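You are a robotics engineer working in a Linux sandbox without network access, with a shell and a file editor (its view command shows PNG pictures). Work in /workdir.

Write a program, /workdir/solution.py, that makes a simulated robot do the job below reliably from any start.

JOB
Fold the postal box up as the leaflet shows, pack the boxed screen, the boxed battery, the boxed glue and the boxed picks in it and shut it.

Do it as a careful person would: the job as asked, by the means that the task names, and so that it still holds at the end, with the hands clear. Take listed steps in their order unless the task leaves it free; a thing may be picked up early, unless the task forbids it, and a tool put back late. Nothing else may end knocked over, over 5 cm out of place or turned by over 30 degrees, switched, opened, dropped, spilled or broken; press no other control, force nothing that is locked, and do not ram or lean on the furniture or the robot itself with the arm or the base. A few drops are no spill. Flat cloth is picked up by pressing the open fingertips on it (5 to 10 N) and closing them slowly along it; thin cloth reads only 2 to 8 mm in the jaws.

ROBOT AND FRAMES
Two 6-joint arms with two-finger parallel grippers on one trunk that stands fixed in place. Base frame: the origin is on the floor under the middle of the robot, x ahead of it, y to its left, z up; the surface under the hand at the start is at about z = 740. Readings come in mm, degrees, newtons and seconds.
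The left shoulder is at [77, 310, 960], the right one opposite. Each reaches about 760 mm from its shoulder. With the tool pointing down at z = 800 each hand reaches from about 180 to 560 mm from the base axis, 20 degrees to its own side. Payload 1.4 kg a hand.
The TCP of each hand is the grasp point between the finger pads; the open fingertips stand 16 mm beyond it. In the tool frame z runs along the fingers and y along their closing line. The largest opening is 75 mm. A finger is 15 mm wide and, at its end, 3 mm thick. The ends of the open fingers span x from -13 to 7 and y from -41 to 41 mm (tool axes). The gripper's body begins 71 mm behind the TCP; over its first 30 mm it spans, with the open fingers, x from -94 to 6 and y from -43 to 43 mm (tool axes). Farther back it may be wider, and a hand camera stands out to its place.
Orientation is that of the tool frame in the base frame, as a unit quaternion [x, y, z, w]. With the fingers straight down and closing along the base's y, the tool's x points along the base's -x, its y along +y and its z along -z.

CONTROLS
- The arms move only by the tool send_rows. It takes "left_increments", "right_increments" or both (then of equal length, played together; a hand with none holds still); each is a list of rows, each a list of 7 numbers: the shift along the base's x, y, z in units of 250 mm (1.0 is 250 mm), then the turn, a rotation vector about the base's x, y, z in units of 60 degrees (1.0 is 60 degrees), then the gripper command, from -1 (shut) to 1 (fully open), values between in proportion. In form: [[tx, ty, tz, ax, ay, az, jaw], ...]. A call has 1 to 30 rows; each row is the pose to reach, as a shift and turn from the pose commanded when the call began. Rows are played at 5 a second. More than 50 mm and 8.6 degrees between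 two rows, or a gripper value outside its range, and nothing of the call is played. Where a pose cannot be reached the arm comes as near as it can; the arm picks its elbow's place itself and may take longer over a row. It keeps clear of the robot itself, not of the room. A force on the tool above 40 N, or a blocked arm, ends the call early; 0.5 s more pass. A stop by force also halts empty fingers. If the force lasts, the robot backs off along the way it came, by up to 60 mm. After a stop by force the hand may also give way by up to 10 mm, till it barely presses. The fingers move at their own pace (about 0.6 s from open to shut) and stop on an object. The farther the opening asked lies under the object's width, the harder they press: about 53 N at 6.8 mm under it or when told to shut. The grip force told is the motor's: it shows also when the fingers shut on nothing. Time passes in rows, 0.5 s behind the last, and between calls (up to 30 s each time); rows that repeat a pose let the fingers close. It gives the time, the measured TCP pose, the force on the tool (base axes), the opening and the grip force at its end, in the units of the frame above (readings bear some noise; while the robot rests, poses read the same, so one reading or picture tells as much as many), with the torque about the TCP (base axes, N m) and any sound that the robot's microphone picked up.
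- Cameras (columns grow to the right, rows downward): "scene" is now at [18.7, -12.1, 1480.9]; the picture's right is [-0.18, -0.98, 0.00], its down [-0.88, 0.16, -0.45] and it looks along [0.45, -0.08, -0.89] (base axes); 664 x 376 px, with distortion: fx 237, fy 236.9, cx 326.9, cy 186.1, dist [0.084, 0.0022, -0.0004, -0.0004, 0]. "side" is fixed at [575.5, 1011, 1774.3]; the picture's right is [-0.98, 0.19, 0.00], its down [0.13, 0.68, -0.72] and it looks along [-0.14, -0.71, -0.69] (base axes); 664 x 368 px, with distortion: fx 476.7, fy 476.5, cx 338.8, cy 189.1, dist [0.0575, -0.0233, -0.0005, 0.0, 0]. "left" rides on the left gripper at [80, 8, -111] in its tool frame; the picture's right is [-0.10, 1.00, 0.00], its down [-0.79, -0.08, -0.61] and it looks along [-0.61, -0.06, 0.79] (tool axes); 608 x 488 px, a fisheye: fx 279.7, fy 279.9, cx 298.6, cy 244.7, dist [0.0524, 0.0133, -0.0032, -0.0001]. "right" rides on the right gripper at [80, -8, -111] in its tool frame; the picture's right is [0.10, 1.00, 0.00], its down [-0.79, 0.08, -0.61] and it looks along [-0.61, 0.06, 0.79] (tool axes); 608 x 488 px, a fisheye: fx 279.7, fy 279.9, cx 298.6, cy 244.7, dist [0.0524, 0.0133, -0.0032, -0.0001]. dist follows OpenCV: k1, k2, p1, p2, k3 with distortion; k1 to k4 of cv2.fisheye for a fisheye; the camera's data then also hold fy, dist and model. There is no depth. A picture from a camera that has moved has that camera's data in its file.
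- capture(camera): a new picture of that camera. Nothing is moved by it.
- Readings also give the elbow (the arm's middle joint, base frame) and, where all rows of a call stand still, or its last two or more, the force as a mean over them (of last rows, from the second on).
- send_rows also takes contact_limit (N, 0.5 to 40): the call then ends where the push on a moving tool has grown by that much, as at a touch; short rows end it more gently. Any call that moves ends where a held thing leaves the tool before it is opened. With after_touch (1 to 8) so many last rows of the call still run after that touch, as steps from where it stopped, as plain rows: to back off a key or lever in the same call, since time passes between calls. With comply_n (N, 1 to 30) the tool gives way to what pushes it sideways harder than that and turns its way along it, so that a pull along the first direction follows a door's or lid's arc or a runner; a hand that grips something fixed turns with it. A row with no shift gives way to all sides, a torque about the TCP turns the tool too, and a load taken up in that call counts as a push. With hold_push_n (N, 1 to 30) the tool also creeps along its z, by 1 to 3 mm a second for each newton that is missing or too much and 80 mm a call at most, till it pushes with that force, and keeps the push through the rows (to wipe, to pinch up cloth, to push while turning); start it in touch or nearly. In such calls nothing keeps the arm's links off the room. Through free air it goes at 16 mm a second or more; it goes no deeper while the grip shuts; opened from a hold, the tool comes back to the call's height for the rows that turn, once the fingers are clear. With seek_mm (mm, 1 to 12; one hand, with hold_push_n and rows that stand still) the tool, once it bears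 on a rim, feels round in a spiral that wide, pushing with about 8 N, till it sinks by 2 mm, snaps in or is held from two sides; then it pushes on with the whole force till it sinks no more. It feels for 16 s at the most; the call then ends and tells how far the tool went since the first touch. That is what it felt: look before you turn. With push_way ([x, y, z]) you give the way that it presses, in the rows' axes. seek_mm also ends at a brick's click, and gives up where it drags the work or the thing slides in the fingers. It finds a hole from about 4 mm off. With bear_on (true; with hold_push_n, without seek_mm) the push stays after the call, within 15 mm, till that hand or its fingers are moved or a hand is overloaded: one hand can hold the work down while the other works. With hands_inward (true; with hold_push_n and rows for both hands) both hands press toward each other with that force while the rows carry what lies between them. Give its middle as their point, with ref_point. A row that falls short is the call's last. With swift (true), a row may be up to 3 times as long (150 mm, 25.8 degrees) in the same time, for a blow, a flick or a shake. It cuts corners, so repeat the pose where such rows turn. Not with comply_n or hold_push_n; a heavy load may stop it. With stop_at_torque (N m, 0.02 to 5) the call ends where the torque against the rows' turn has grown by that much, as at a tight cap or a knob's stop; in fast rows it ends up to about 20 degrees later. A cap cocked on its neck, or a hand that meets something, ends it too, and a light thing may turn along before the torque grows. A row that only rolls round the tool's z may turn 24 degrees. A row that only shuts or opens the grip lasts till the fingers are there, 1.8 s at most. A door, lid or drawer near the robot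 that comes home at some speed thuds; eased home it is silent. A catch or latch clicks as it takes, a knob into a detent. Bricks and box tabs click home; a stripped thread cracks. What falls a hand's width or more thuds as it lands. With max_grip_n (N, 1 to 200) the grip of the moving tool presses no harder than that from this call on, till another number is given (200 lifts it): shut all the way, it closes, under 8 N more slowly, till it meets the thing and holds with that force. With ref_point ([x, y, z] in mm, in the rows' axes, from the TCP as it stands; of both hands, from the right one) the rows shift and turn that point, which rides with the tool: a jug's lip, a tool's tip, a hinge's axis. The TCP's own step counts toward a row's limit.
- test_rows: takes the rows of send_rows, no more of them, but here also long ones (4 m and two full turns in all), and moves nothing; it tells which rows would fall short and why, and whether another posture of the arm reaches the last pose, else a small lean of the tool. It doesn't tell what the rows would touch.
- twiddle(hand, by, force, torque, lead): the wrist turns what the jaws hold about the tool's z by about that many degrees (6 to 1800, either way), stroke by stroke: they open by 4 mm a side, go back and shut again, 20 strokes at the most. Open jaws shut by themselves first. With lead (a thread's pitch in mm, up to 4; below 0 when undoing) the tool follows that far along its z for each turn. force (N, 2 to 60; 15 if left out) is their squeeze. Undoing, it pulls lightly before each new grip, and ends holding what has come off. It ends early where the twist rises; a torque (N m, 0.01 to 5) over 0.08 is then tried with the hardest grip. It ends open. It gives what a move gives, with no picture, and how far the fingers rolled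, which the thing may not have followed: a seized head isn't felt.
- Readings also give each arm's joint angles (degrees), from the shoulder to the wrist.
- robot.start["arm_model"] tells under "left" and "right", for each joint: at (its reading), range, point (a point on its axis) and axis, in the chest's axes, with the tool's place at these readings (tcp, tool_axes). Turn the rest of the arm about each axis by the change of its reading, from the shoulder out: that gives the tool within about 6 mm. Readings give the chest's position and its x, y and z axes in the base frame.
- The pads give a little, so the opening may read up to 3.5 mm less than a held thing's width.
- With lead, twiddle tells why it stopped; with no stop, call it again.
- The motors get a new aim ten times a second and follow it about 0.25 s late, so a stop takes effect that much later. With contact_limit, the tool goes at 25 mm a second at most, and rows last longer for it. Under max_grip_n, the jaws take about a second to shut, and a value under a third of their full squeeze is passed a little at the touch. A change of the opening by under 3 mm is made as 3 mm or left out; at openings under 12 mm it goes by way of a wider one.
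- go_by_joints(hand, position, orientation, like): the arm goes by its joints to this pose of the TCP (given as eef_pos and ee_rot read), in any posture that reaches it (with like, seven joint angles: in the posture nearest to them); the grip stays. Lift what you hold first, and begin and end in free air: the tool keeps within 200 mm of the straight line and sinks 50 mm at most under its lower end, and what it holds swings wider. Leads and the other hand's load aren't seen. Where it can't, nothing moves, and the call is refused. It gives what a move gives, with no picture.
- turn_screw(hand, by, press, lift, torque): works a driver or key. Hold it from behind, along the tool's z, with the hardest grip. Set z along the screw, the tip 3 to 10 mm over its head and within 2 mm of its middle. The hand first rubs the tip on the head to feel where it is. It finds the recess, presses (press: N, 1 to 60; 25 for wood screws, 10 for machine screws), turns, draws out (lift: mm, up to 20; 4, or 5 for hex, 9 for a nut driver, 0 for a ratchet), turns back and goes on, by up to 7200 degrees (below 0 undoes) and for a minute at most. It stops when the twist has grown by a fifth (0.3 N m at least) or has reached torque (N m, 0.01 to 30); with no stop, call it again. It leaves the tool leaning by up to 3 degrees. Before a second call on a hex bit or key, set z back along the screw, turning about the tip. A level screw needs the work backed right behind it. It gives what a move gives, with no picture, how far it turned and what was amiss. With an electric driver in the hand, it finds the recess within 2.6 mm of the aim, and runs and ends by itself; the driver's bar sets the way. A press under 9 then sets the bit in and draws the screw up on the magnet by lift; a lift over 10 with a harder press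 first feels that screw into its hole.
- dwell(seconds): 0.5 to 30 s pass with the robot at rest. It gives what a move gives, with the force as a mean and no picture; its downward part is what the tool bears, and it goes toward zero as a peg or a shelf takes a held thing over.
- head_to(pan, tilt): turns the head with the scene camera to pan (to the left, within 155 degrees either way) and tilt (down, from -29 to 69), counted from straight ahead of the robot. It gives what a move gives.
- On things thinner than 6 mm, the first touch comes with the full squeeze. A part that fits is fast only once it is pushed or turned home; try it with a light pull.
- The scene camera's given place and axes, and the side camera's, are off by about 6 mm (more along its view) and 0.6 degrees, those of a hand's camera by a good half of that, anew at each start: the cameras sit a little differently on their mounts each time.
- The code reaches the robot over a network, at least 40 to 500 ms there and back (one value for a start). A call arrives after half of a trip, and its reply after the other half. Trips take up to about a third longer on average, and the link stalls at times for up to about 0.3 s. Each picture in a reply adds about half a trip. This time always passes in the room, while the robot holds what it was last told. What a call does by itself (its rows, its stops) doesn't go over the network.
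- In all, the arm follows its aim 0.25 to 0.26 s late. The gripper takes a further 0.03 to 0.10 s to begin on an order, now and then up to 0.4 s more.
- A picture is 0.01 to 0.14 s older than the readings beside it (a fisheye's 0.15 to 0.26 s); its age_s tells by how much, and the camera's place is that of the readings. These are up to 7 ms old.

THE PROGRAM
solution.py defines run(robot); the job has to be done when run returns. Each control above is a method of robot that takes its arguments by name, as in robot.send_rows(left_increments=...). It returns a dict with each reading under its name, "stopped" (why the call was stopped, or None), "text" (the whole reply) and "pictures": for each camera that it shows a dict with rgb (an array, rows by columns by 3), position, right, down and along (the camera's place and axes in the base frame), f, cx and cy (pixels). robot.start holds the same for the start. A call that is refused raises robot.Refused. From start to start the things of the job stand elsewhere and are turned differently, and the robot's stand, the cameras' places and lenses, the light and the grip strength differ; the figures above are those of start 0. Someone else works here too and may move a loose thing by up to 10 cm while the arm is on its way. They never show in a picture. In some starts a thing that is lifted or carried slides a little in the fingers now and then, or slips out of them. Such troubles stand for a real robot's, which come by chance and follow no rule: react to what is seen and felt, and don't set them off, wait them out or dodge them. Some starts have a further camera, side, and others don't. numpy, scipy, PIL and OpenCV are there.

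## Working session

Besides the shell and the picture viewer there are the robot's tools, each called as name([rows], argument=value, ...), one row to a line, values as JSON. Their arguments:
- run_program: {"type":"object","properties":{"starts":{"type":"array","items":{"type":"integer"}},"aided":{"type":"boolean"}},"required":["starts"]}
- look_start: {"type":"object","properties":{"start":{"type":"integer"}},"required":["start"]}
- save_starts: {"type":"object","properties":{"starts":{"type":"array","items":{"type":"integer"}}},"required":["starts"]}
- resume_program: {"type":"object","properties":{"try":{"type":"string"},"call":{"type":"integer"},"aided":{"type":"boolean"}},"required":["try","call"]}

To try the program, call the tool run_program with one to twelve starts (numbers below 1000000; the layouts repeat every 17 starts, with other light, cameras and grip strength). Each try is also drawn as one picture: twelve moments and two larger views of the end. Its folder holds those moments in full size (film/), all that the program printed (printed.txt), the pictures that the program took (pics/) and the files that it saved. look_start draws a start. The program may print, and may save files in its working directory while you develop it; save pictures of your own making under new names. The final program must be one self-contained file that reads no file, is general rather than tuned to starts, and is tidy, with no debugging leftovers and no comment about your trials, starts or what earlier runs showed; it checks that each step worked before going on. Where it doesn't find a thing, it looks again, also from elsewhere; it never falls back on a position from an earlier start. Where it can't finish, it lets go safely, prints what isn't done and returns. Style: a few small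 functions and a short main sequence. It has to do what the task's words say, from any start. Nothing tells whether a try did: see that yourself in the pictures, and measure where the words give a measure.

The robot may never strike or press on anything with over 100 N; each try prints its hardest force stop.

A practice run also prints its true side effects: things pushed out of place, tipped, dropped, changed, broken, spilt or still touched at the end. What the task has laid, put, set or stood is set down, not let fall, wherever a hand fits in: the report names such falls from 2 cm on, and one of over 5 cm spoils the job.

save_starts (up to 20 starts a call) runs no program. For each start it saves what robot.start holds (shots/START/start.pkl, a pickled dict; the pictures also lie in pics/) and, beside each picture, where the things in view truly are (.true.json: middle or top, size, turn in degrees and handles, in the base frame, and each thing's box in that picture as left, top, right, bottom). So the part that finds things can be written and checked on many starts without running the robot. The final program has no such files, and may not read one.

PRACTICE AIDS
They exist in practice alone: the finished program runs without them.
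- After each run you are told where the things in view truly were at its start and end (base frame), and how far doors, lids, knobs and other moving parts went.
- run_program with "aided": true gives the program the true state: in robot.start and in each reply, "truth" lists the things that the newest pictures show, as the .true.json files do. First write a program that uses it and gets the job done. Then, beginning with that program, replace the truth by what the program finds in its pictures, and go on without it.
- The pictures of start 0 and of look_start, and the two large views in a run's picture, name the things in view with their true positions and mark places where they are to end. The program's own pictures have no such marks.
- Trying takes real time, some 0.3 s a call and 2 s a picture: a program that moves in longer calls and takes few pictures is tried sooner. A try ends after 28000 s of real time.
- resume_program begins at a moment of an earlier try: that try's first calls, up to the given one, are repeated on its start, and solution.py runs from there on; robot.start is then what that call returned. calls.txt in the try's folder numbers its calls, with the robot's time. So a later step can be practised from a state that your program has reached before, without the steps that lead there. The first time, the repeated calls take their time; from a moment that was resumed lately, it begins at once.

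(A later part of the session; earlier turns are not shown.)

```bash
cd /workdir/dev; cat p_kin.py p_arm.py
```

```text
import collections
import copy
import functools
import re

import numpy as np
import cv2
from scipy.optimize import least_squares
from scipy.spatial.transform import Rotation

# ---------------------------------------------------------------- geometry

X, Y, Z = np.eye(3)
DOWN = np.diag([-1.0, 1.0, -1.0])
HANDS = ('left', 'right')


def vec(*a):
    return np.array(a, float)


def unit(v):
    return v / np.linalg.norm(v)


def sin(a):
    return np.sin(np.radians(a))


def cos(a):
    return np.cos(np.radians(a))


def angle(y, x):
    return np.degrees(np.arctan2(y, x))


def wrap(a):
    return (a + 180) % 360 - 180


def rot(v):
    """Rotation matrix of a rotation vector in degrees."""
    return cv2.Rodrigues(np.radians(np.asarray(v, float)))[0]


def rotvec(R):
    return Rotation.from_matrix(R).as_rotvec(degrees=True)


class Chain:
    """Forward and inverse kinematics of one arm, from the robot's own arm model."""
    JOINTS = [0, 1, 3, 4, 5, 6]
    HOME = vec(0, 0, 90, 90, 90, 0)

    def __init__(self, start, hand):
        m = start['arm_model'][hand]
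        C, o = np.array(start['chest axes']).T, np.array(start['chest position'])
        self.at = np.array(m['at'])[self.JOINTS]
        self.limits = np.array(m['range'])[self.JOINTS]
        self.points = np.array(m['point'])[self.JOINTS] @ C.T + o
        self.axes = np.array([unit(C @ m['axis'][j]) for j in self.JOINTS])
        self.tcp = C @ m['tcp'] + o
        self.tool = rot(rotvec(C @ np.array(m['tool_axes']).T))
        self.tcp, self.tool, self.points, self.axes = self.forward(self.HOME)
        self.at = self.HOME

    def forward(self, q):
        R, t, points, axes = np.eye(3), np.zeros(3), [], []
        for a, c, d in zip(self.axes, self.points, q - self.at):
            points.append(R @ c + t)
            axes.append(R @ a)
            Q = rot(a * d)
            t, R = t + R @ (c - Q @ c), R @ Q
        return R @ self.tcp + t, R @ self.tool, np.array(points), np.array(axes)

    def inverse(self, p, R):
        """Joint angles of the elbow-up posture, or None out of reach."""
        base, shoulder, elbow, wrist, bend = self.points[:5]
        knot = vec(wrist[0], wrist[1], bend[2])
        w = p + R @ self.tool.T @ (knot - self.tcp) - base
        azimuth = angle(w[1], w[0])
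        R = rot(-Z * azimuth) @ R
        pitch = angle(-R[2, 2], R[0, 2])
        side = np.degrees(np.arcsin(np.clip(R[1, 2], -1, 1)))
        rest = (rot(Y * (pitch - 90)) @ rot(X * side) @ DOWN).T @ R
        link = wrist[2] - bend[2]
        r = np.hypot(w[0], w[1]) - link * cos(pitch) - (shoulder - base)[0]
        z = w[2] + link * sin(pitch) - (shoulder - base)[2]
        upper, fore = (elbow - shoulder)[2], np.hypot(*(wrist - elbow)[[0, 2]])
        c = (r * r + z * z - upper ** 2 - fore ** 2) / (2 * upper * fore)
        if abs(c) > 0.985:
            return None
        knee = np.degrees(np.arccos(c))
        lift = angle(r, z) - angle(fore * sin(knee), upper + fore * c)
        knee += angle(*(wrist - elbow)[[2, 0]])
        signs = np.sign([self.axes[0, 2], 1, 1, 1, self.axes[4, 0], -self.axes[5, 2]])
        turn = vec(azimuth, lift, knee - 90, pitch - lift - knee, side, angle(rest[1, 0], rest[0, 0]))
        return self.HOME + signs * turn


# ---------------------------------------------------------------- the arms

TIP = vec(0, 0, 16)
WRIST = vec(-44, 0, -166.3)


class Halt(Exception):
    """The job can't go on."""


class Arm:
    """One arm. Its poses are those of the fingertips, with the arm's estimated errors taken out."""
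    # joint zeros (6), give under the arm's weight (4), camera shift (3) and turn (3), base shift (3) and tilt (2)
    PRIOR = np.r_[np.zeros(6), 0.05, 0.05, 0.5, 0.5, np.zeros(11)]
    SPREAD = np.r_[[2.0] * 6, 0.02, 0.02, 0.15, 0.15, [3.0] * 3, [0.35] * 3, [6.0] * 3, 1, 1]
    STIFFNESS = vec(200, 320, 250, 15, 15, 10)

    def __init__(self, start, hand):
        self.hand, self.side = hand, 1 if hand == 'left' else -1
        self.chain = Chain(start, hand)
        self.errors = self.PRIOR.copy()
        self.opening = 75.0
        self.read(start)
        self.aim, self.adrift = self.motors, False

    def read(self, reply):
        h = self.hand
        self.motors = np.array(reply[h + '_eef_pos']), Rotation.from_quat(reply[h + '_ee_rot']).as_matrix()
        self.joints = np.array(reply[h + '_joint angles'])[Chain.JOINTS]
        self.force = np.array(reply[h + '_contact_force'])
        self.width = reply[h + '_width']

    def weight_torques(self, q):
        p, R, points, axes = self.chain.forward(q)
        wrist = p + R @ WRIST
        masses = [(1, (points[1] + points[2]) / 2, 1.4), (2, (points[2] + points[3]) / 2, 1.0),
                  (3, (points[3] + wrist) / 2, 0.45), (4, wrist + 20 * R[:, 2], 0.4), (5, wrist + 80 * R[:, 2], 0.7)]
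        lever = [sum(m * (c - points[j]) for k, c, m in masses if k >= j) for j in range(6)]
        return (np.cross(lever, -0.00981 * Z) * axes).sum(1)

    def joint_errors(self, q, errors):
        return errors[:6] + np.r_[0, errors[6:10], 0] * self.weight_torques(q)

    def mounting(self, errors):
        """How the arm's base truly stands: a turn and a shift."""
        T, base = rot([errors[19], errors[20], 0]), self.chain.points[0]
        return T, base - T @ base + errors[16:19]

    def true_pose(self, motors, q, errors=None):
        errors = self.errors if errors is None else errors
        p0, R0 = self.chain.forward(q)[:2]
        p1, R1 = self.chain.forward(q + self.joint_errors(q, errors))[:2]
        R, (T, t) = R1 @ R0.T @ motors[1], self.mounting(errors)
        return T @ (motors[0] + p1 - p0 + R @ TIP) + t, T @ R

    @property
    def pose(self):
        return self.true_pose(self.motors, self.joints)

    @property
    def goal(self):
        """The pose last asked for."""
        q = self.chain.inverse(*self.aim)
        return self.true_pose(self.aim, self.joints if q is None else q)

    def joints_for(self, p, R):
        T, t = self.mounting(self.errors)
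        q = self.chain.inverse(T.T @ (p - R @ TIP - t), T.T @ R)
        return None if q is None else q - self.joint_errors(q, self.errors)

    def margin(self, p, R):
        """Degrees that the pose leaves to the nearest joint limit; negative if out of reach."""
        q = self.joints_for(p, R)
        return -99.0 if q is None else np.minimum(q - self.chain.limits[:, 0], self.chain.limits[:, 1] - q).min()

    def eased(self, p, R):
        """The turn R, leaned away from the arm's base as little as it takes to leave the joints some room."""
        axis = unit(np.cross(p - self.chain.points[0], Z))
        return max((rot(axis * lean) @ R for lean in range(0, 50, 3)), key=lambda Q: min(self.margin(p, Q), 7))

    def motor_pose(self, p, R):
        if self.margin(p, R) < 0.3:
            raise Halt(f'the {self.hand} hand cannot reach {np.round(p)}')
        return self.chain.forward(self.joints_for(p, R))[:2]

    def pressing(self, p, R, force, at=None):
        """The pose to ask for so that the soft joints press with a force at a pose."""
        at = p if at is None else at
        q = self.chain.inverse(*self.motor_pose(p, R))
        points, axes = self.chain.forward(q)[2:]
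        give = np.degrees(1 / self.STIFFNESS) + np.r_[0, self.errors[6:10], 0]
        q = q + give * (np.cross((at - points) / 1000, force) * axes).sum(1)
        return self.true_pose(self.chain.forward(q)[:2], q)

    def rows(self, poses):
        rows, (p0, R0) = [], self.aim
        for p, R, opening in poses:
            p, R = self.motor_pose(p, R)
            rows.append([float(v) for v in np.r_[(p - p0) / 250, rotvec(R @ R0.T) / 60, np.clip(opening / 37.5 - 1, -1, 1)]])
        return rows


def blend(a, b, t):
    return a[0] + (b[0] - a[0]) * t, rot(rotvec(b[1] @ a[1].T) * t) @ a[1]


def spaced(ways, step):
    """The arms' ways in even steps that keep pace with each other."""
    tracks = {arm: [] for arm in ways}
    at = {arm: (*arm.goal, arm.opening) for arm in ways}
    for k in range(max(map(len, ways.values()))):
        to = {arm: (*way[min(k, len(way) - 1)], at[arm][2]) for arm, way in ways.items()}
        turns = {a: np.linalg.norm(rotvec(to[a][1] @ at[a][1].T)) for a in ways}
        n = max(max(np.linalg.norm(to[a][0] - at[a][0]) / step, turns[a] / min(7.5, step)) for a in ways)
        for t in np.linspace(0, 1, max(1, int(np.ceil(n))) + 1)[1:]:
            for arm in ways:
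                tracks[arm].append((*blend(at[arm], to[arm], t), at[arm][2] + (to[arm][2] - at[arm][2]) * t))
        at = to
    return tracks


class Rig:
    """Both arms and the cameras."""

    def __init__(self, robot):
        self.robot = robot
        self.left, self.right = self.arms = [Arm(robot.start, h) for h in HANDS]
        self.scene_errors, self.clicks = np.zeros(6), 0

    def take(self, reply):
        self.clicks += str(reply.get('heard')).count('click')
        for arm in self.arms:
            arm.read(reply)
        return reply

    def move(self, ways, step=35.0, rest=0, carrying=False, **options):
        """Lead each arm in ways through its list of (place, turn[, opening]); return why it stopped early, if so."""
        while True:
            goals = {arm: [arm.goal] for arm in self.arms}
            tracks = {arm: t + t[-1:] * rest for arm, t in spaced(ways, step).items()}
            total = len(tracks[next(iter(ways))])
            size = int(np.ceil(total / np.ceil(total / 30)))
            for k in range(0, total, size):
                stopped = self.play({arm: t[k:k + size] for arm, t in tracks.items()}, options)
                if stopped:
                    break
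            if not stopped or carrying or 'left the tool' not in stopped:
                return stopped
            row = min(k + int(re.search(r'\d+', stopped)[0]), total - 1)
            ways, rest = goals | {arm: t[row:] for arm, t in tracks.items()}, 0

    def play(self, tracks, options):
        rows = {arm.hand + '_increments': arm.rows(t) for arm, t in tracks.items()}
        reply = self.take(self.robot.send_rows(**rows, **options))
        short = any('out of reach' in key for key in reply)
        for arm in self.arms:
            if arm in tracks:
                arm.opening = tracks[arm][-1][2]
            if reply['stopped'] or short:
                arm.aim, arm.adrift = arm.motors, True
            elif arm in tracks:
                arm.aim = arm.motor_pose(*tracks[arm][-1][:2])
        if short:
            raise Halt('an arm is in the way of the robot itself')
        return reply['stopped']

    def anchor(self, arm):
        """After a stop the pose that the robot holds as commanded is only roughly known: set it anew, in free air."""
        if arm.adrift:
            p, R = arm.aim
            self.take(self.robot.go_by_joints(hand=arm.hand, position=p.tolist(), like=np.insert(arm.joints, 2, 0).tolist(),
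                                              orientation=Rotation.from_matrix(R).as_quat().tolist()))
            arm.adrift = False

    def look(self, arm=None):
        name = arm.hand if arm else 'scene'
        return View(self.robot.capture(camera=name)['pictures'][name], self, arm)


# ---------------------------------------------------------------- the cameras

class View:
    """A picture with its camera's place."""

    def __init__(self, picture, rig, arm):
        self.data, self.rgb, self.arm = picture, picture['rgb'], arm
        self.given = np.array(picture['position']), np.array([picture[k] for k in ('right', 'down', 'along')]).T
        if arm:
            self.motors, self.joints, self.width = arm.motors, arm.joints, arm.width
        self.place, self.axes = self.camera(arm.errors if arm else rig.scene_errors)

    def camera(self, errors):
        place, axes = self.given
        if not self.arm:
            return place + errors[:3], rot(errors[3:]) @ axes
        p0, R0 = self.motors
        p, R = self.arm.true_pose(self.motors, self.joints, errors)
        return p + R @ (R0.T @ (place - p0) - TIP + errors[10:13]), R @ rot(errors[13:16]) @ R0.T @ axes

    def project(self, points, camera=None):
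        place, axes = camera or (self.place, self.axes)
        x, y, z = np.moveaxis((points - place) @ axes, -1, 0)
        c, k = self.data, self.data['dist']
        if c['model'] == 'fisheye':
            r = np.hypot(x, y) + 1e-9
            t = np.arctan2(r, z)
            s = t * np.polyval([k[3], k[2], k[1], k[0], 1], t * t) / r
            u, v = x * s, y * s
        else:
            x, y = x / z, y / z
            r2 = x * x + y * y
            s = np.polyval([k[4], k[1], k[0], 1], r2)
            u = x * s + 2 * k[2] * x * y + k[3] * (r2 + 2 * x * x)
            v = y * s + 2 * k[3] * x * y + k[2] * (r2 + 2 * y * y)
        return np.stack([c['cx'] + c['f'] * u, c['cy'] + c['fy'] * v], -1)

    def blue(self):
        """The blue channel, in which card stands out most, with the robot's dark hands blanked out."""
        rgb = self.rgb.astype(np.float32)
        blue = cv2.GaussianBlur(rgb[..., 2], (0, 0), 0.7)
        light = cv2.GaussianBlur(rgb.max(2), (0, 0), 1.5)
        dark = cv2.morphologyEx((light < 0.42 * np.percentile(light, 90)).astype(np.uint8), cv2.MORPH_OPEN, np.ones((7, 7)))
        blue[cv2.dilate(dark, np.ones((9, 9))) > 0] = np.nan
        return blue

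    def sample(self, image, points):
        uv = self.project(points).astype(np.float32)
        return cv2.remap(image, uv[..., 0], uv[..., 1], cv2.INTER_LINEAR)

    def from_above(self, x, y, z):
        """The picture laid onto the level plane z, with rows along x and columns along y."""
        return self.sample(self.rgb, np.stack(np.broadcast_arrays(x[:, None], y[None], z), -1)).astype(np.float32)
```

```bash
cd /workdir/dev; cat p_blank.py p_box.py p_see.py
```

```text
# ---------------------------------------------------------------- finding the blank

TABLE = 740.0
CARD = 3.0
# half of the flat blank's outline in its own frame: x across, y toward the lid, origin in the floor's middle
OUTLINE = np.array([
    (0, -182.5), (37, -182.5), (37, -185.5), (69, -185.5), (69, -182.5), (96, -182.5), (99.2, -129), (101, -129),
    (103, -138), (138, -138), (147.7, -119), (148.2, -79), (150, -79), (150, 78), (148.2, 78), (148.2, 115.5),
    (138.4, 134), (103, 134), (99, 135.5), (110, 140), (120.7, 150.2), (130, 164.5), (138.1, 182), (138.1, 262),
    (99, 276.8), (97, 283), (93.6, 283), (81.3, 324), (0, 324)])


def placed(points, spot):
    """Points of the box's frame in the base frame; spot is the floor's x, y and turn."""
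    return points @ rot(Z * spot[2]).T + vec(spot[0], spot[1], TABLE)


def outline_samples(step=6.0):
    points, normals = [], []
    for a, b in zip(OUTLINE, OUTLINE[1:]):
        length = np.linalg.norm(b - a)
        t = (b - a) / length
        for d in np.arange(3, length - 2.9, step) if length > 10 else []:
            for s in (1, -1):
                points.append([s * (a[0] + t[0] * d), a[1] + t[1] * d, CARD])
                normals.append([s * t[1], -t[0], 0])
    return np.array(points), np.array(normals)


def card_map(rgb, wood):
    """1 where the picture is bright and bluer than the table, 0 on the table."""
    rgb = rgb + 1
    tint = np.log(rgb[..., 2] / rgb[..., 0]) - np.log(wood[2] / wood[0])
    return np.clip((tint - 0.1) / 0.15, 0, 1) * (rgb[..., 2] > wood[2])


def search_blank(view):
    """The blank's rough spot and how well it matches."""
    res = 4.0
    x, y = np.arange(-60, 900, res), np.arange(-640, 640, res)
    top = view.from_above(x, y, TABLE + CARD)
    near = top[(x > 300) & (x < 600)].reshape(-1, 3) + 1
    warmth = near[:, 0] / near[:, 2] * (near[:, 1] > np.median(near[:, 1]) * 0.7)
    wood = np.median(near[warmth > np.percentile(warmth, 60)], 0)
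    card = card_map(top, wood).astype(np.float32)
    shape = np.vstack([OUTLINE, OUTLINE[::-1] * [-1, 1]]) - [0, 70]
    best = (-1, None)
    for turn in range(0, 360, 4):
        inside = np.zeros((151, 151), np.uint8)
        corners = shape @ rot(Z * turn)[:2, :2].T / res + 75
        cv2.fillPoly(inside, [np.round(corners[:, ::-1]).astype(np.int32)], 1)
        rim = cv2.dilate(inside, np.ones((9, 9))) - inside
        score = cv2.matchTemplate(card, (inside / inside.sum() - rim / rim.sum()).astype(np.float32), cv2.TM_CCORR)
        i, j = np.unravel_index(score.argmax(), score.shape)
        if score[i, j] > best[0]:
            best = score[i, j], vec(x[i + 75] + 70 * sin(turn), y[j + 75] - 70 * cos(turn), wrap(turn))
    return best


def edge_profiles(view, points, normals, tangents, reach, camera=None):
    """The drop in brightness along a line across each edge: the lines' pixels, their ways and the drops."""
    uv = view.project(points, camera)
    along = view.project(points + tangents, camera) - uv
    n = along[:, ::-1] * [-1, 1] / np.linalg.norm(along, axis=1)[:, None]
    n *= np.sign(((view.project(points + normals, camera) - uv) * n).sum(1))[:, None]
    line = (uv[:, None] + np.arange(-reach - 1, reach + 1.01, 0.5)[:, None] * n[:, None]).astype(np.float32)
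    profile = cv2.remap(view.blue, line[..., 0], line[..., 1], cv2.INTER_LINEAR, borderValue=np.nan)
    return line[:, 1:-1], n, (profile[:, :-2] - profile[:, 2:]) / (profile[:, 1:-1] + 30)


def find_edges(*where):
    """Where the card's bright face ends near each outline point: the points found, their pixels and normals."""
    line, n, drop = edge_profiles(*where)
    drop = np.nan_to_num(drop)
    i, k = np.arange(len(n)), drop[:, 1:-1].argmax(1) + 1
    a, b, c = drop[i, k - 1], drop[i, k], drop[i, k + 1]
    ok = (b > 0.03) & (a > 0) & (c > 0) & (b >= a) & (b >= c)
    shift = 0.25 * (a - c) / np.minimum(a - 2 * b + c, -1e-9)
    return ok, (line[i, k] + shift[:, None] * n)[ok], n[ok]


def match_outline(view, spot, reaches):
    """Fit the camera's place to the flat blank at spot; return the outline points seen, their pixels and normals."""
    points, normals = outline_samples()
    world, facing, x = placed(points, spot), normals @ rot(Z * spot[2]).T, np.zeros(6)
    camera = lambda x: (view.place + x[:3], rot(x[3:]) @ view.axes)
    for reach in reaches:
        ok, uv, n = find_edges(view, world, facing, np.cross(facing, Z), reach, camera(x))
        miss = lambda x: ((view.project(world[ok], camera(x)) - uv) * n).sum(1)
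        x = least_squares(lambda x: np.r_[miss(x), x[:3] / 30, x[3:] / 6], x, loss='cauchy', f_scale=reach / 5).x
    good = np.abs(miss(x)) < 1.0
    return points[ok][good], uv[good], n[good]


def fit_spot(view, spot):
    points, uv, n = match_outline(view, spot, (6, 4, 3, 2))
    return least_squares(lambda s: ((view.project(placed(points, s)) - uv) * n).sum(1), spot).x


def find_fingertips(views):
    """Pixels of the two fingertips in pictures that one camera took with its fingers open."""
    grey = np.max([v.rgb.astype(np.float32).mean(2) for v in views], 0)
    found = []
    for u0, v0 in ((226, 210), (372, 210)):
        patch = cv2.resize(grey[v0 - 30:v0 + 25, u0 - 28:u0 + 28], None, fx=4, fy=4, interpolation=cv2.INTER_CUBIC)
        labels = cv2.connectedComponents((patch < np.percentile(patch, [4, 55]).mean()).astype(np.uint8))[1]
        v, u = np.nonzero(labels == np.bincount(labels[-1][labels[-1] > 0], minlength=1).argmax())
        found.append((u0 - 28.4 + u[v <= v.min() + 8].mean() / 4, v0 - 30.5 + v.min() / 4))
    return np.array(found)


def calibrate(rig, spot, views):
    """Fit the errors of both arms and of the scene camera, and the blank's spot, to pictures of the blank."""
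    opened = [[v for v in views if v.arm is arm and v.width > 70] for arm in rig.arms]
    tips = [(vs[0], find_fingertips(vs)) for vs in opened]
    x = prior = np.r_[Arm.PRIOR, Arm.PRIOR, np.zeros(6), spot]
    spread = np.r_[Arm.SPREAD, Arm.SPREAD, [7.0] * 3, [0.6] * 3, 30, 30, 10]
    share = {rig.left: slice(0, 21), rig.right: slice(21, 42), None: slice(42, 48)}
    camera = functools.cache(lambda view, errors: view.camera(np.array(errors)))

    def edge_misses(x, view, points, uv, n):
        return ((view.project(placed(points, x[48:]), camera(view, tuple(x[share[view.arm]]))) - uv) * n).sum(1)

    def misses(x):
        out = [(x - prior) / spread]
        out += [edge_misses(x, *s) * w * np.sqrt((10 if s[0].arm else 60) / len(s[1])) for s, w in zip(seen, trust)]
        for v, uv in tips:
            p, R = v.arm.true_pose(v.motors, v.joints, x[share[v.arm]])
            ends = p + np.array([[5.5, -38.8, 0], [5.5, 38.8, 0]]) @ R.T
            out.append((v.project(ends, v.camera(x[share[v.arm]])) - uv).ravel() / 0.7)
        return np.concatenate(out)

    for reaches in ((26, 16, 8, 4, 3), (8, 4, 3), (4, 3)):
        seen = [(v, *match_outline(v, x[48:], reaches if v.arm else (5, 3, 2))) for v in views]
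        seen = [s for s in seen if len(s[1]) > 50]
        trust = np.ones(len(seen))
        for _ in range(3):
            x = least_squares(misses, x, x_scale=spread, max_nfev=4).x
            scatter = np.array([np.sqrt(np.mean(edge_misses(x, *s) ** 2)) for s in seen])
            trust = 1 / np.sqrt(1 + (scatter / 1.5) ** 4)
        rig.left.errors, rig.right.errors, rig.scene_errors = x[:21], x[21:42], x[42:48]
        for v in views:
            v.place, v.axes = v.camera(x[share[v.arm]])
    return x[48:], scatter


def tool(heading, lean=0.0, toward=0.0):
    """Fingers down with the hand's camera looking along heading, then leaned so that they point toward a heading."""
    return rot(lean * vec(sin(toward), -cos(toward), 0)) @ rot(Z * heading) @ DOWN


def parked(arm):
    return vec(270, 470 * arm.side, 990), tool(20 * arm.side)


def survey(rig, arm, spot):
    """Pictures of the blank by one hand's camera from several postures."""
    s, views = arm.side, []
    x = np.clip(spot[0] - 30, 330, 400)
    for dx, y, z, heading, lean, toward, opening in (
            (-80, 230, 900, -50, 10, -50, 75), (0, 60, 850, -130, 30, -40, 75), (60, -60, 840, -140, 15, -60, 75),
            (70, -40, 830, -30, 15, -20, 0), (-30, -60, 820, 40, 20, -90, 0), (-30, 70, 820, -10, 12, 170, 0),
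            (-110, 60, 830, 0, 20, 0, 0), (90, 170, 840, -110, 20, -110, 75)):
        rig.move({arm: [(vec(x + dx, y * s, z), tool(heading * s, lean, toward * s), opening)]}, rest=2)
        views.append(rig.look(arm))
    rig.move({arm: [(vec(300, 300 * s, 950), tool(0)), parked(arm)]})
    return views


def find_blank(rig):
    rig.move({arm: [parked(arm)] for arm in rig.arms})
    rig.take(rig.robot.head_to(pan=0, tilt=60))
    scene = rig.look()
    score, spot = search_blank(scene)
    spot = fit_spot(scene, spot)
    views = [scene] + survey(rig, rig.left, spot) + survey(rig, rig.right, spot)
    result = calibrate(rig, spot, views)
    print('blank', score, spot, result, '\n', rig.left.errors, '\n', rig.right.errors, '\n', rig.scene_errors)
    return result[0]


# ---------------------------------------------------------------- the box

def panels():
    """Each panel's parent, its outward way, its crease's distance from the floor's middle and its outline, lying flat."""
    whole = lambda half: [(-u, v) for u, v in half[::-1]] + half
    found = {'floor': (None, None, 0, whole([(101.3, -81.3), (101.3, 81.3)])),
             'front': ('floor', -Y, 81.3, whole([(101, -81.3), (101, -129)])),
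             'top': ('front', -Y, 129, whole([(99.2, -129), (99, -136)])),
             'inner': ('top', -Y, 136, whole([(99, -136), (96, -182.5)])),
             'back': ('floor', Y, 81.3, whole([(101, 81.3), (101, 130)])),
             'lid': ('back', Y, 130, whole([(97, 130), (97, 283)])),
             'flap': ('lid', Y, 283, whole([(93.6, 283), (81.3, 324)]))}
    for s, name in ((-1, 'near '), (1, 'far ')):
        own = lambda shape: [(s * u, v) for u, v in shape]
        found[name + 'side'] = 'floor', s * X, 101.3, own([(101.3, -79), (150, -79), (150, 78), (101.3, 78)])
        found[name + 'front ear'] = name + 'side', -Y, 79, own([(103, -79), (103, -138), (138, -138), (147.7, -119), (148.2, -79)])
        found[name + 'back ear'] = name + 'side', Y, 78, own([(103, 78), (103, 134), (138.4, 134), (148.2, 115.5), (148.2, 78)])
        found[name + 'wing'] = 'lid', s * X, 97, own([(97, 135.5), (110, 140), (120.7, 150.2), (130, 164.5), (138.1, 182), (138.1, 262), (97, 277.5)])
    return found


def borders(shape):
    """Starts, ends and outward normals of a convex outline's sides."""
    a = np.c_[shape, np.full(len(shape), CARD / 2)]
    b = np.roll(a, -1, 0)
    n = np.cross(b - a, Z) / np.linalg.norm(b - a, axis=1)[:, None]
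    return a, b, n * np.sign(((a - a.mean(0)) * n).sum(1))[:, None]


def rim(name, step=5.0):
    """Points along a flat panel's outline, their outward normals, and whether they lie on a cut edge."""
    points, normals = [], []
    for a, b, n in zip(*BORDERS[name]):
        length = np.linalg.norm(b - a)
        for d in np.arange(3, length - 2.9, step):
            points.append(a + (b - a) * d / length)
            normals.append(n)
    points, normals = np.array(points), np.array(normals)
    joined = [other for other in PANELS if PANELS[other][0] == name or other == PANELS[name][0]]
    return points, normals, ~np.any([covers(other, points + normals) for other in joined], 0)


def covers(name, points):
    a, _, n = BORDERS[name]
    return (points @ n.T <= (a * n).sum(1)).all(1)


PANELS = panels()
BORDERS = {name: borders(PANELS[name][3]) for name in PANELS}
RIMS = {name: rim(name) for name in PANELS}


class Box:
    """Where the box lies and how it is folded. Its frame has u away from the robot, v toward the lid and z up."""

    def __init__(self, spot):
        self.side = 1 if abs(spot[2]) > 90 else -1
        self.origin = vec(spot[0], spot[1], TABLE)
        self.axes = rot(Z * (spot[2] + 90 * (1 + self.side))) * [1, -self.side, 1]
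        self.angles = dict.fromkeys(PANELS, 0.0)

    def at(self, p):
        return self.origin + np.asarray(p, float) @ self.axes.T

    def pose(self, p, R):
        """A hand's pose in the box's frame as one in the base frame."""
        return self.at(p), self.axes @ R * [1, -self.side, 1]

    def local(self, p):
        return (p - self.origin) @ self.axes

    @property
    def turn(self):
        return angle(self.axes[1, 0], self.axes[0, 0])

    def folding(self, name):
        """Turn and shift that take a panel from the flat blank to its place in the box's frame."""
        parent, out, distance, _ = PANELS[name]
        if not parent:
            return np.eye(3), np.zeros(3)
        R, t = self.folding(parent)
        Q, crease = rot(np.cross(out, Z) * self.angles[name]), out * distance + Z * CARD / 2
        return R @ Q, t + R @ (crease - Q @ crease)

    def on(self, name, p):
        R, t = self.folding(name)
        return np.asarray(p, float) @ R.T + t

    def changed(self, shift=(0, 0, 0), turn=(0, 0, 0), angles=()):
        other = copy.copy(self)
        other.origin, other.axes = self.origin + shift, rot(turn) @ self.axes
        other.angles = {**self.angles, **dict(angles)}
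        return other

    def nearest_card(self, eye, points):
        """How far short of each point the line of sight meets card; very negative if it never does."""
        depth = np.full(len(points), -1e6)
        for name in PANELS:
            R, t = self.folding(name)
            e, p = (eye - t) @ R, (points - t) @ R
            s = (CARD / 2 - e[2]) / (p[:, 2] - e[2] + 1e-9)
            hit = covers(name, e + s[:, None] * (p - e)) & (s > 0)
            depth[hit] = np.maximum(depth, (1 - s) * np.linalg.norm(p - e, axis=1))[hit]
        return depth

    def edges(self, eye, names=PANELS):
        """Where a bright face is seen to end: per panel, the flat points, the ways across and the ways along."""
        eye, found = self.local(eye), {}
        for name in names:
            (R, t), (points, normals, cut) = self.folding(name), RIMS[name]
            rays = (eye - t) @ R - points
            rays /= np.linalg.norm(rays, axis=1)[:, None]
            facing = np.sign(rays[:, 2:]) * Z
            face = points + facing * CARD / 2
            probes = np.vstack([face - 2 * normals, face + 3 * normals, face + 9 * normals]) @ R.T + t
            inside, close, farther = self.nearest_card(eye, probes).reshape(3, -1)
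            brown = cut & ((rays * normals).sum(1) > 0.3) & (close < -2)
            on_table = (np.maximum(close, farther) < -1e5) & (np.abs(rays[:, 2]) > 0.2)
            seen = (brown | on_table) & (inside < 1)
            if seen.any():
                found[name] = np.stack([face, np.where(brown[:, None], -facing, normals), np.cross(normals, Z)])[:, seen]
        return found

    def placed(self, edges):
        """Edges in the base frame."""
        parts = [np.empty((3, 0, 3))]
        for name, flat in edges.items():
            R, t = self.folding(name)
            parts.append(flat @ R.T + [[t], [0 * t], [0 * t]])
        points, across, along = np.concatenate(parts, 1) @ self.axes.T
        return self.origin + points, across, along


# ---------------------------------------------------------------- seeing the box

def register(view, box, loose=(), reaches=(12, 7, 4, 3)):
    """Fit the box's pose and its loose creases to a picture; return the box and the share of its edges that fit."""
    spread = np.r_[8, 8, 1.2, 0.3, 0.3, 3, [12] * len(loose)]
    moved = lambda x: box.changed(x[:3], x[3:6], {name: box.angles[name] + a for name, a in zip(loose, x[6:])})
    x = np.zeros(len(spread))
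    for reach in reaches:
        edges = moved(x).edges(view.place)
        ok, uv, n = find_edges(view, *moved(x).placed(edges), reach)
        if ok.sum() < 20:
            return box, 0.0
        miss = lambda x: ((view.project(moved(x).placed(edges)[0][ok]) - uv) * n).sum(1)
        soft = lambda d, scale: np.sign(d) * scale * np.sqrt(np.log1p((d / scale) ** 2))
        x = least_squares(lambda x: np.r_[soft(miss(x), reach / 4) * 0.3, x / spread], x, x_scale=spread, max_nfev=6).x
    in_sight = np.isfinite(edge_profiles(view, *moved(x).placed(edges), 1)[2]).all(1)
    return moved(x), (np.abs(miss(x)) < 1.5).sum() / max(in_sight.sum(), 40)


def measure(view, box, name, low, high, step=2.0):
    """The angle of one crease at which the edges that it carries show best, and how well they show."""
    carried = {name}
    for other in PANELS:
        if PANELS[other][0] in carried:
            carried.add(other)
    angles, scores = np.arange(low, high + 0.1, step), []
    for a in angles:
        bent = box.changed(angles={name: a})
        edges = bent.edges(view.place, sorted(carried))
        drop = edge_profiles(view, *bent.placed(edges), 1)[2] if edges else np.empty((0, 1))
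        drop = drop[np.isfinite(drop).all(1)].max(1)
        scores.append(np.clip(drop / 0.1, 0, 1).sum() / (len(drop) + 8))
    scores = cv2.GaussianBlur(np.array(scores)[None], (3, 1), 0.5)[0]
    return angles[scores.argmax()], scores.max()
```

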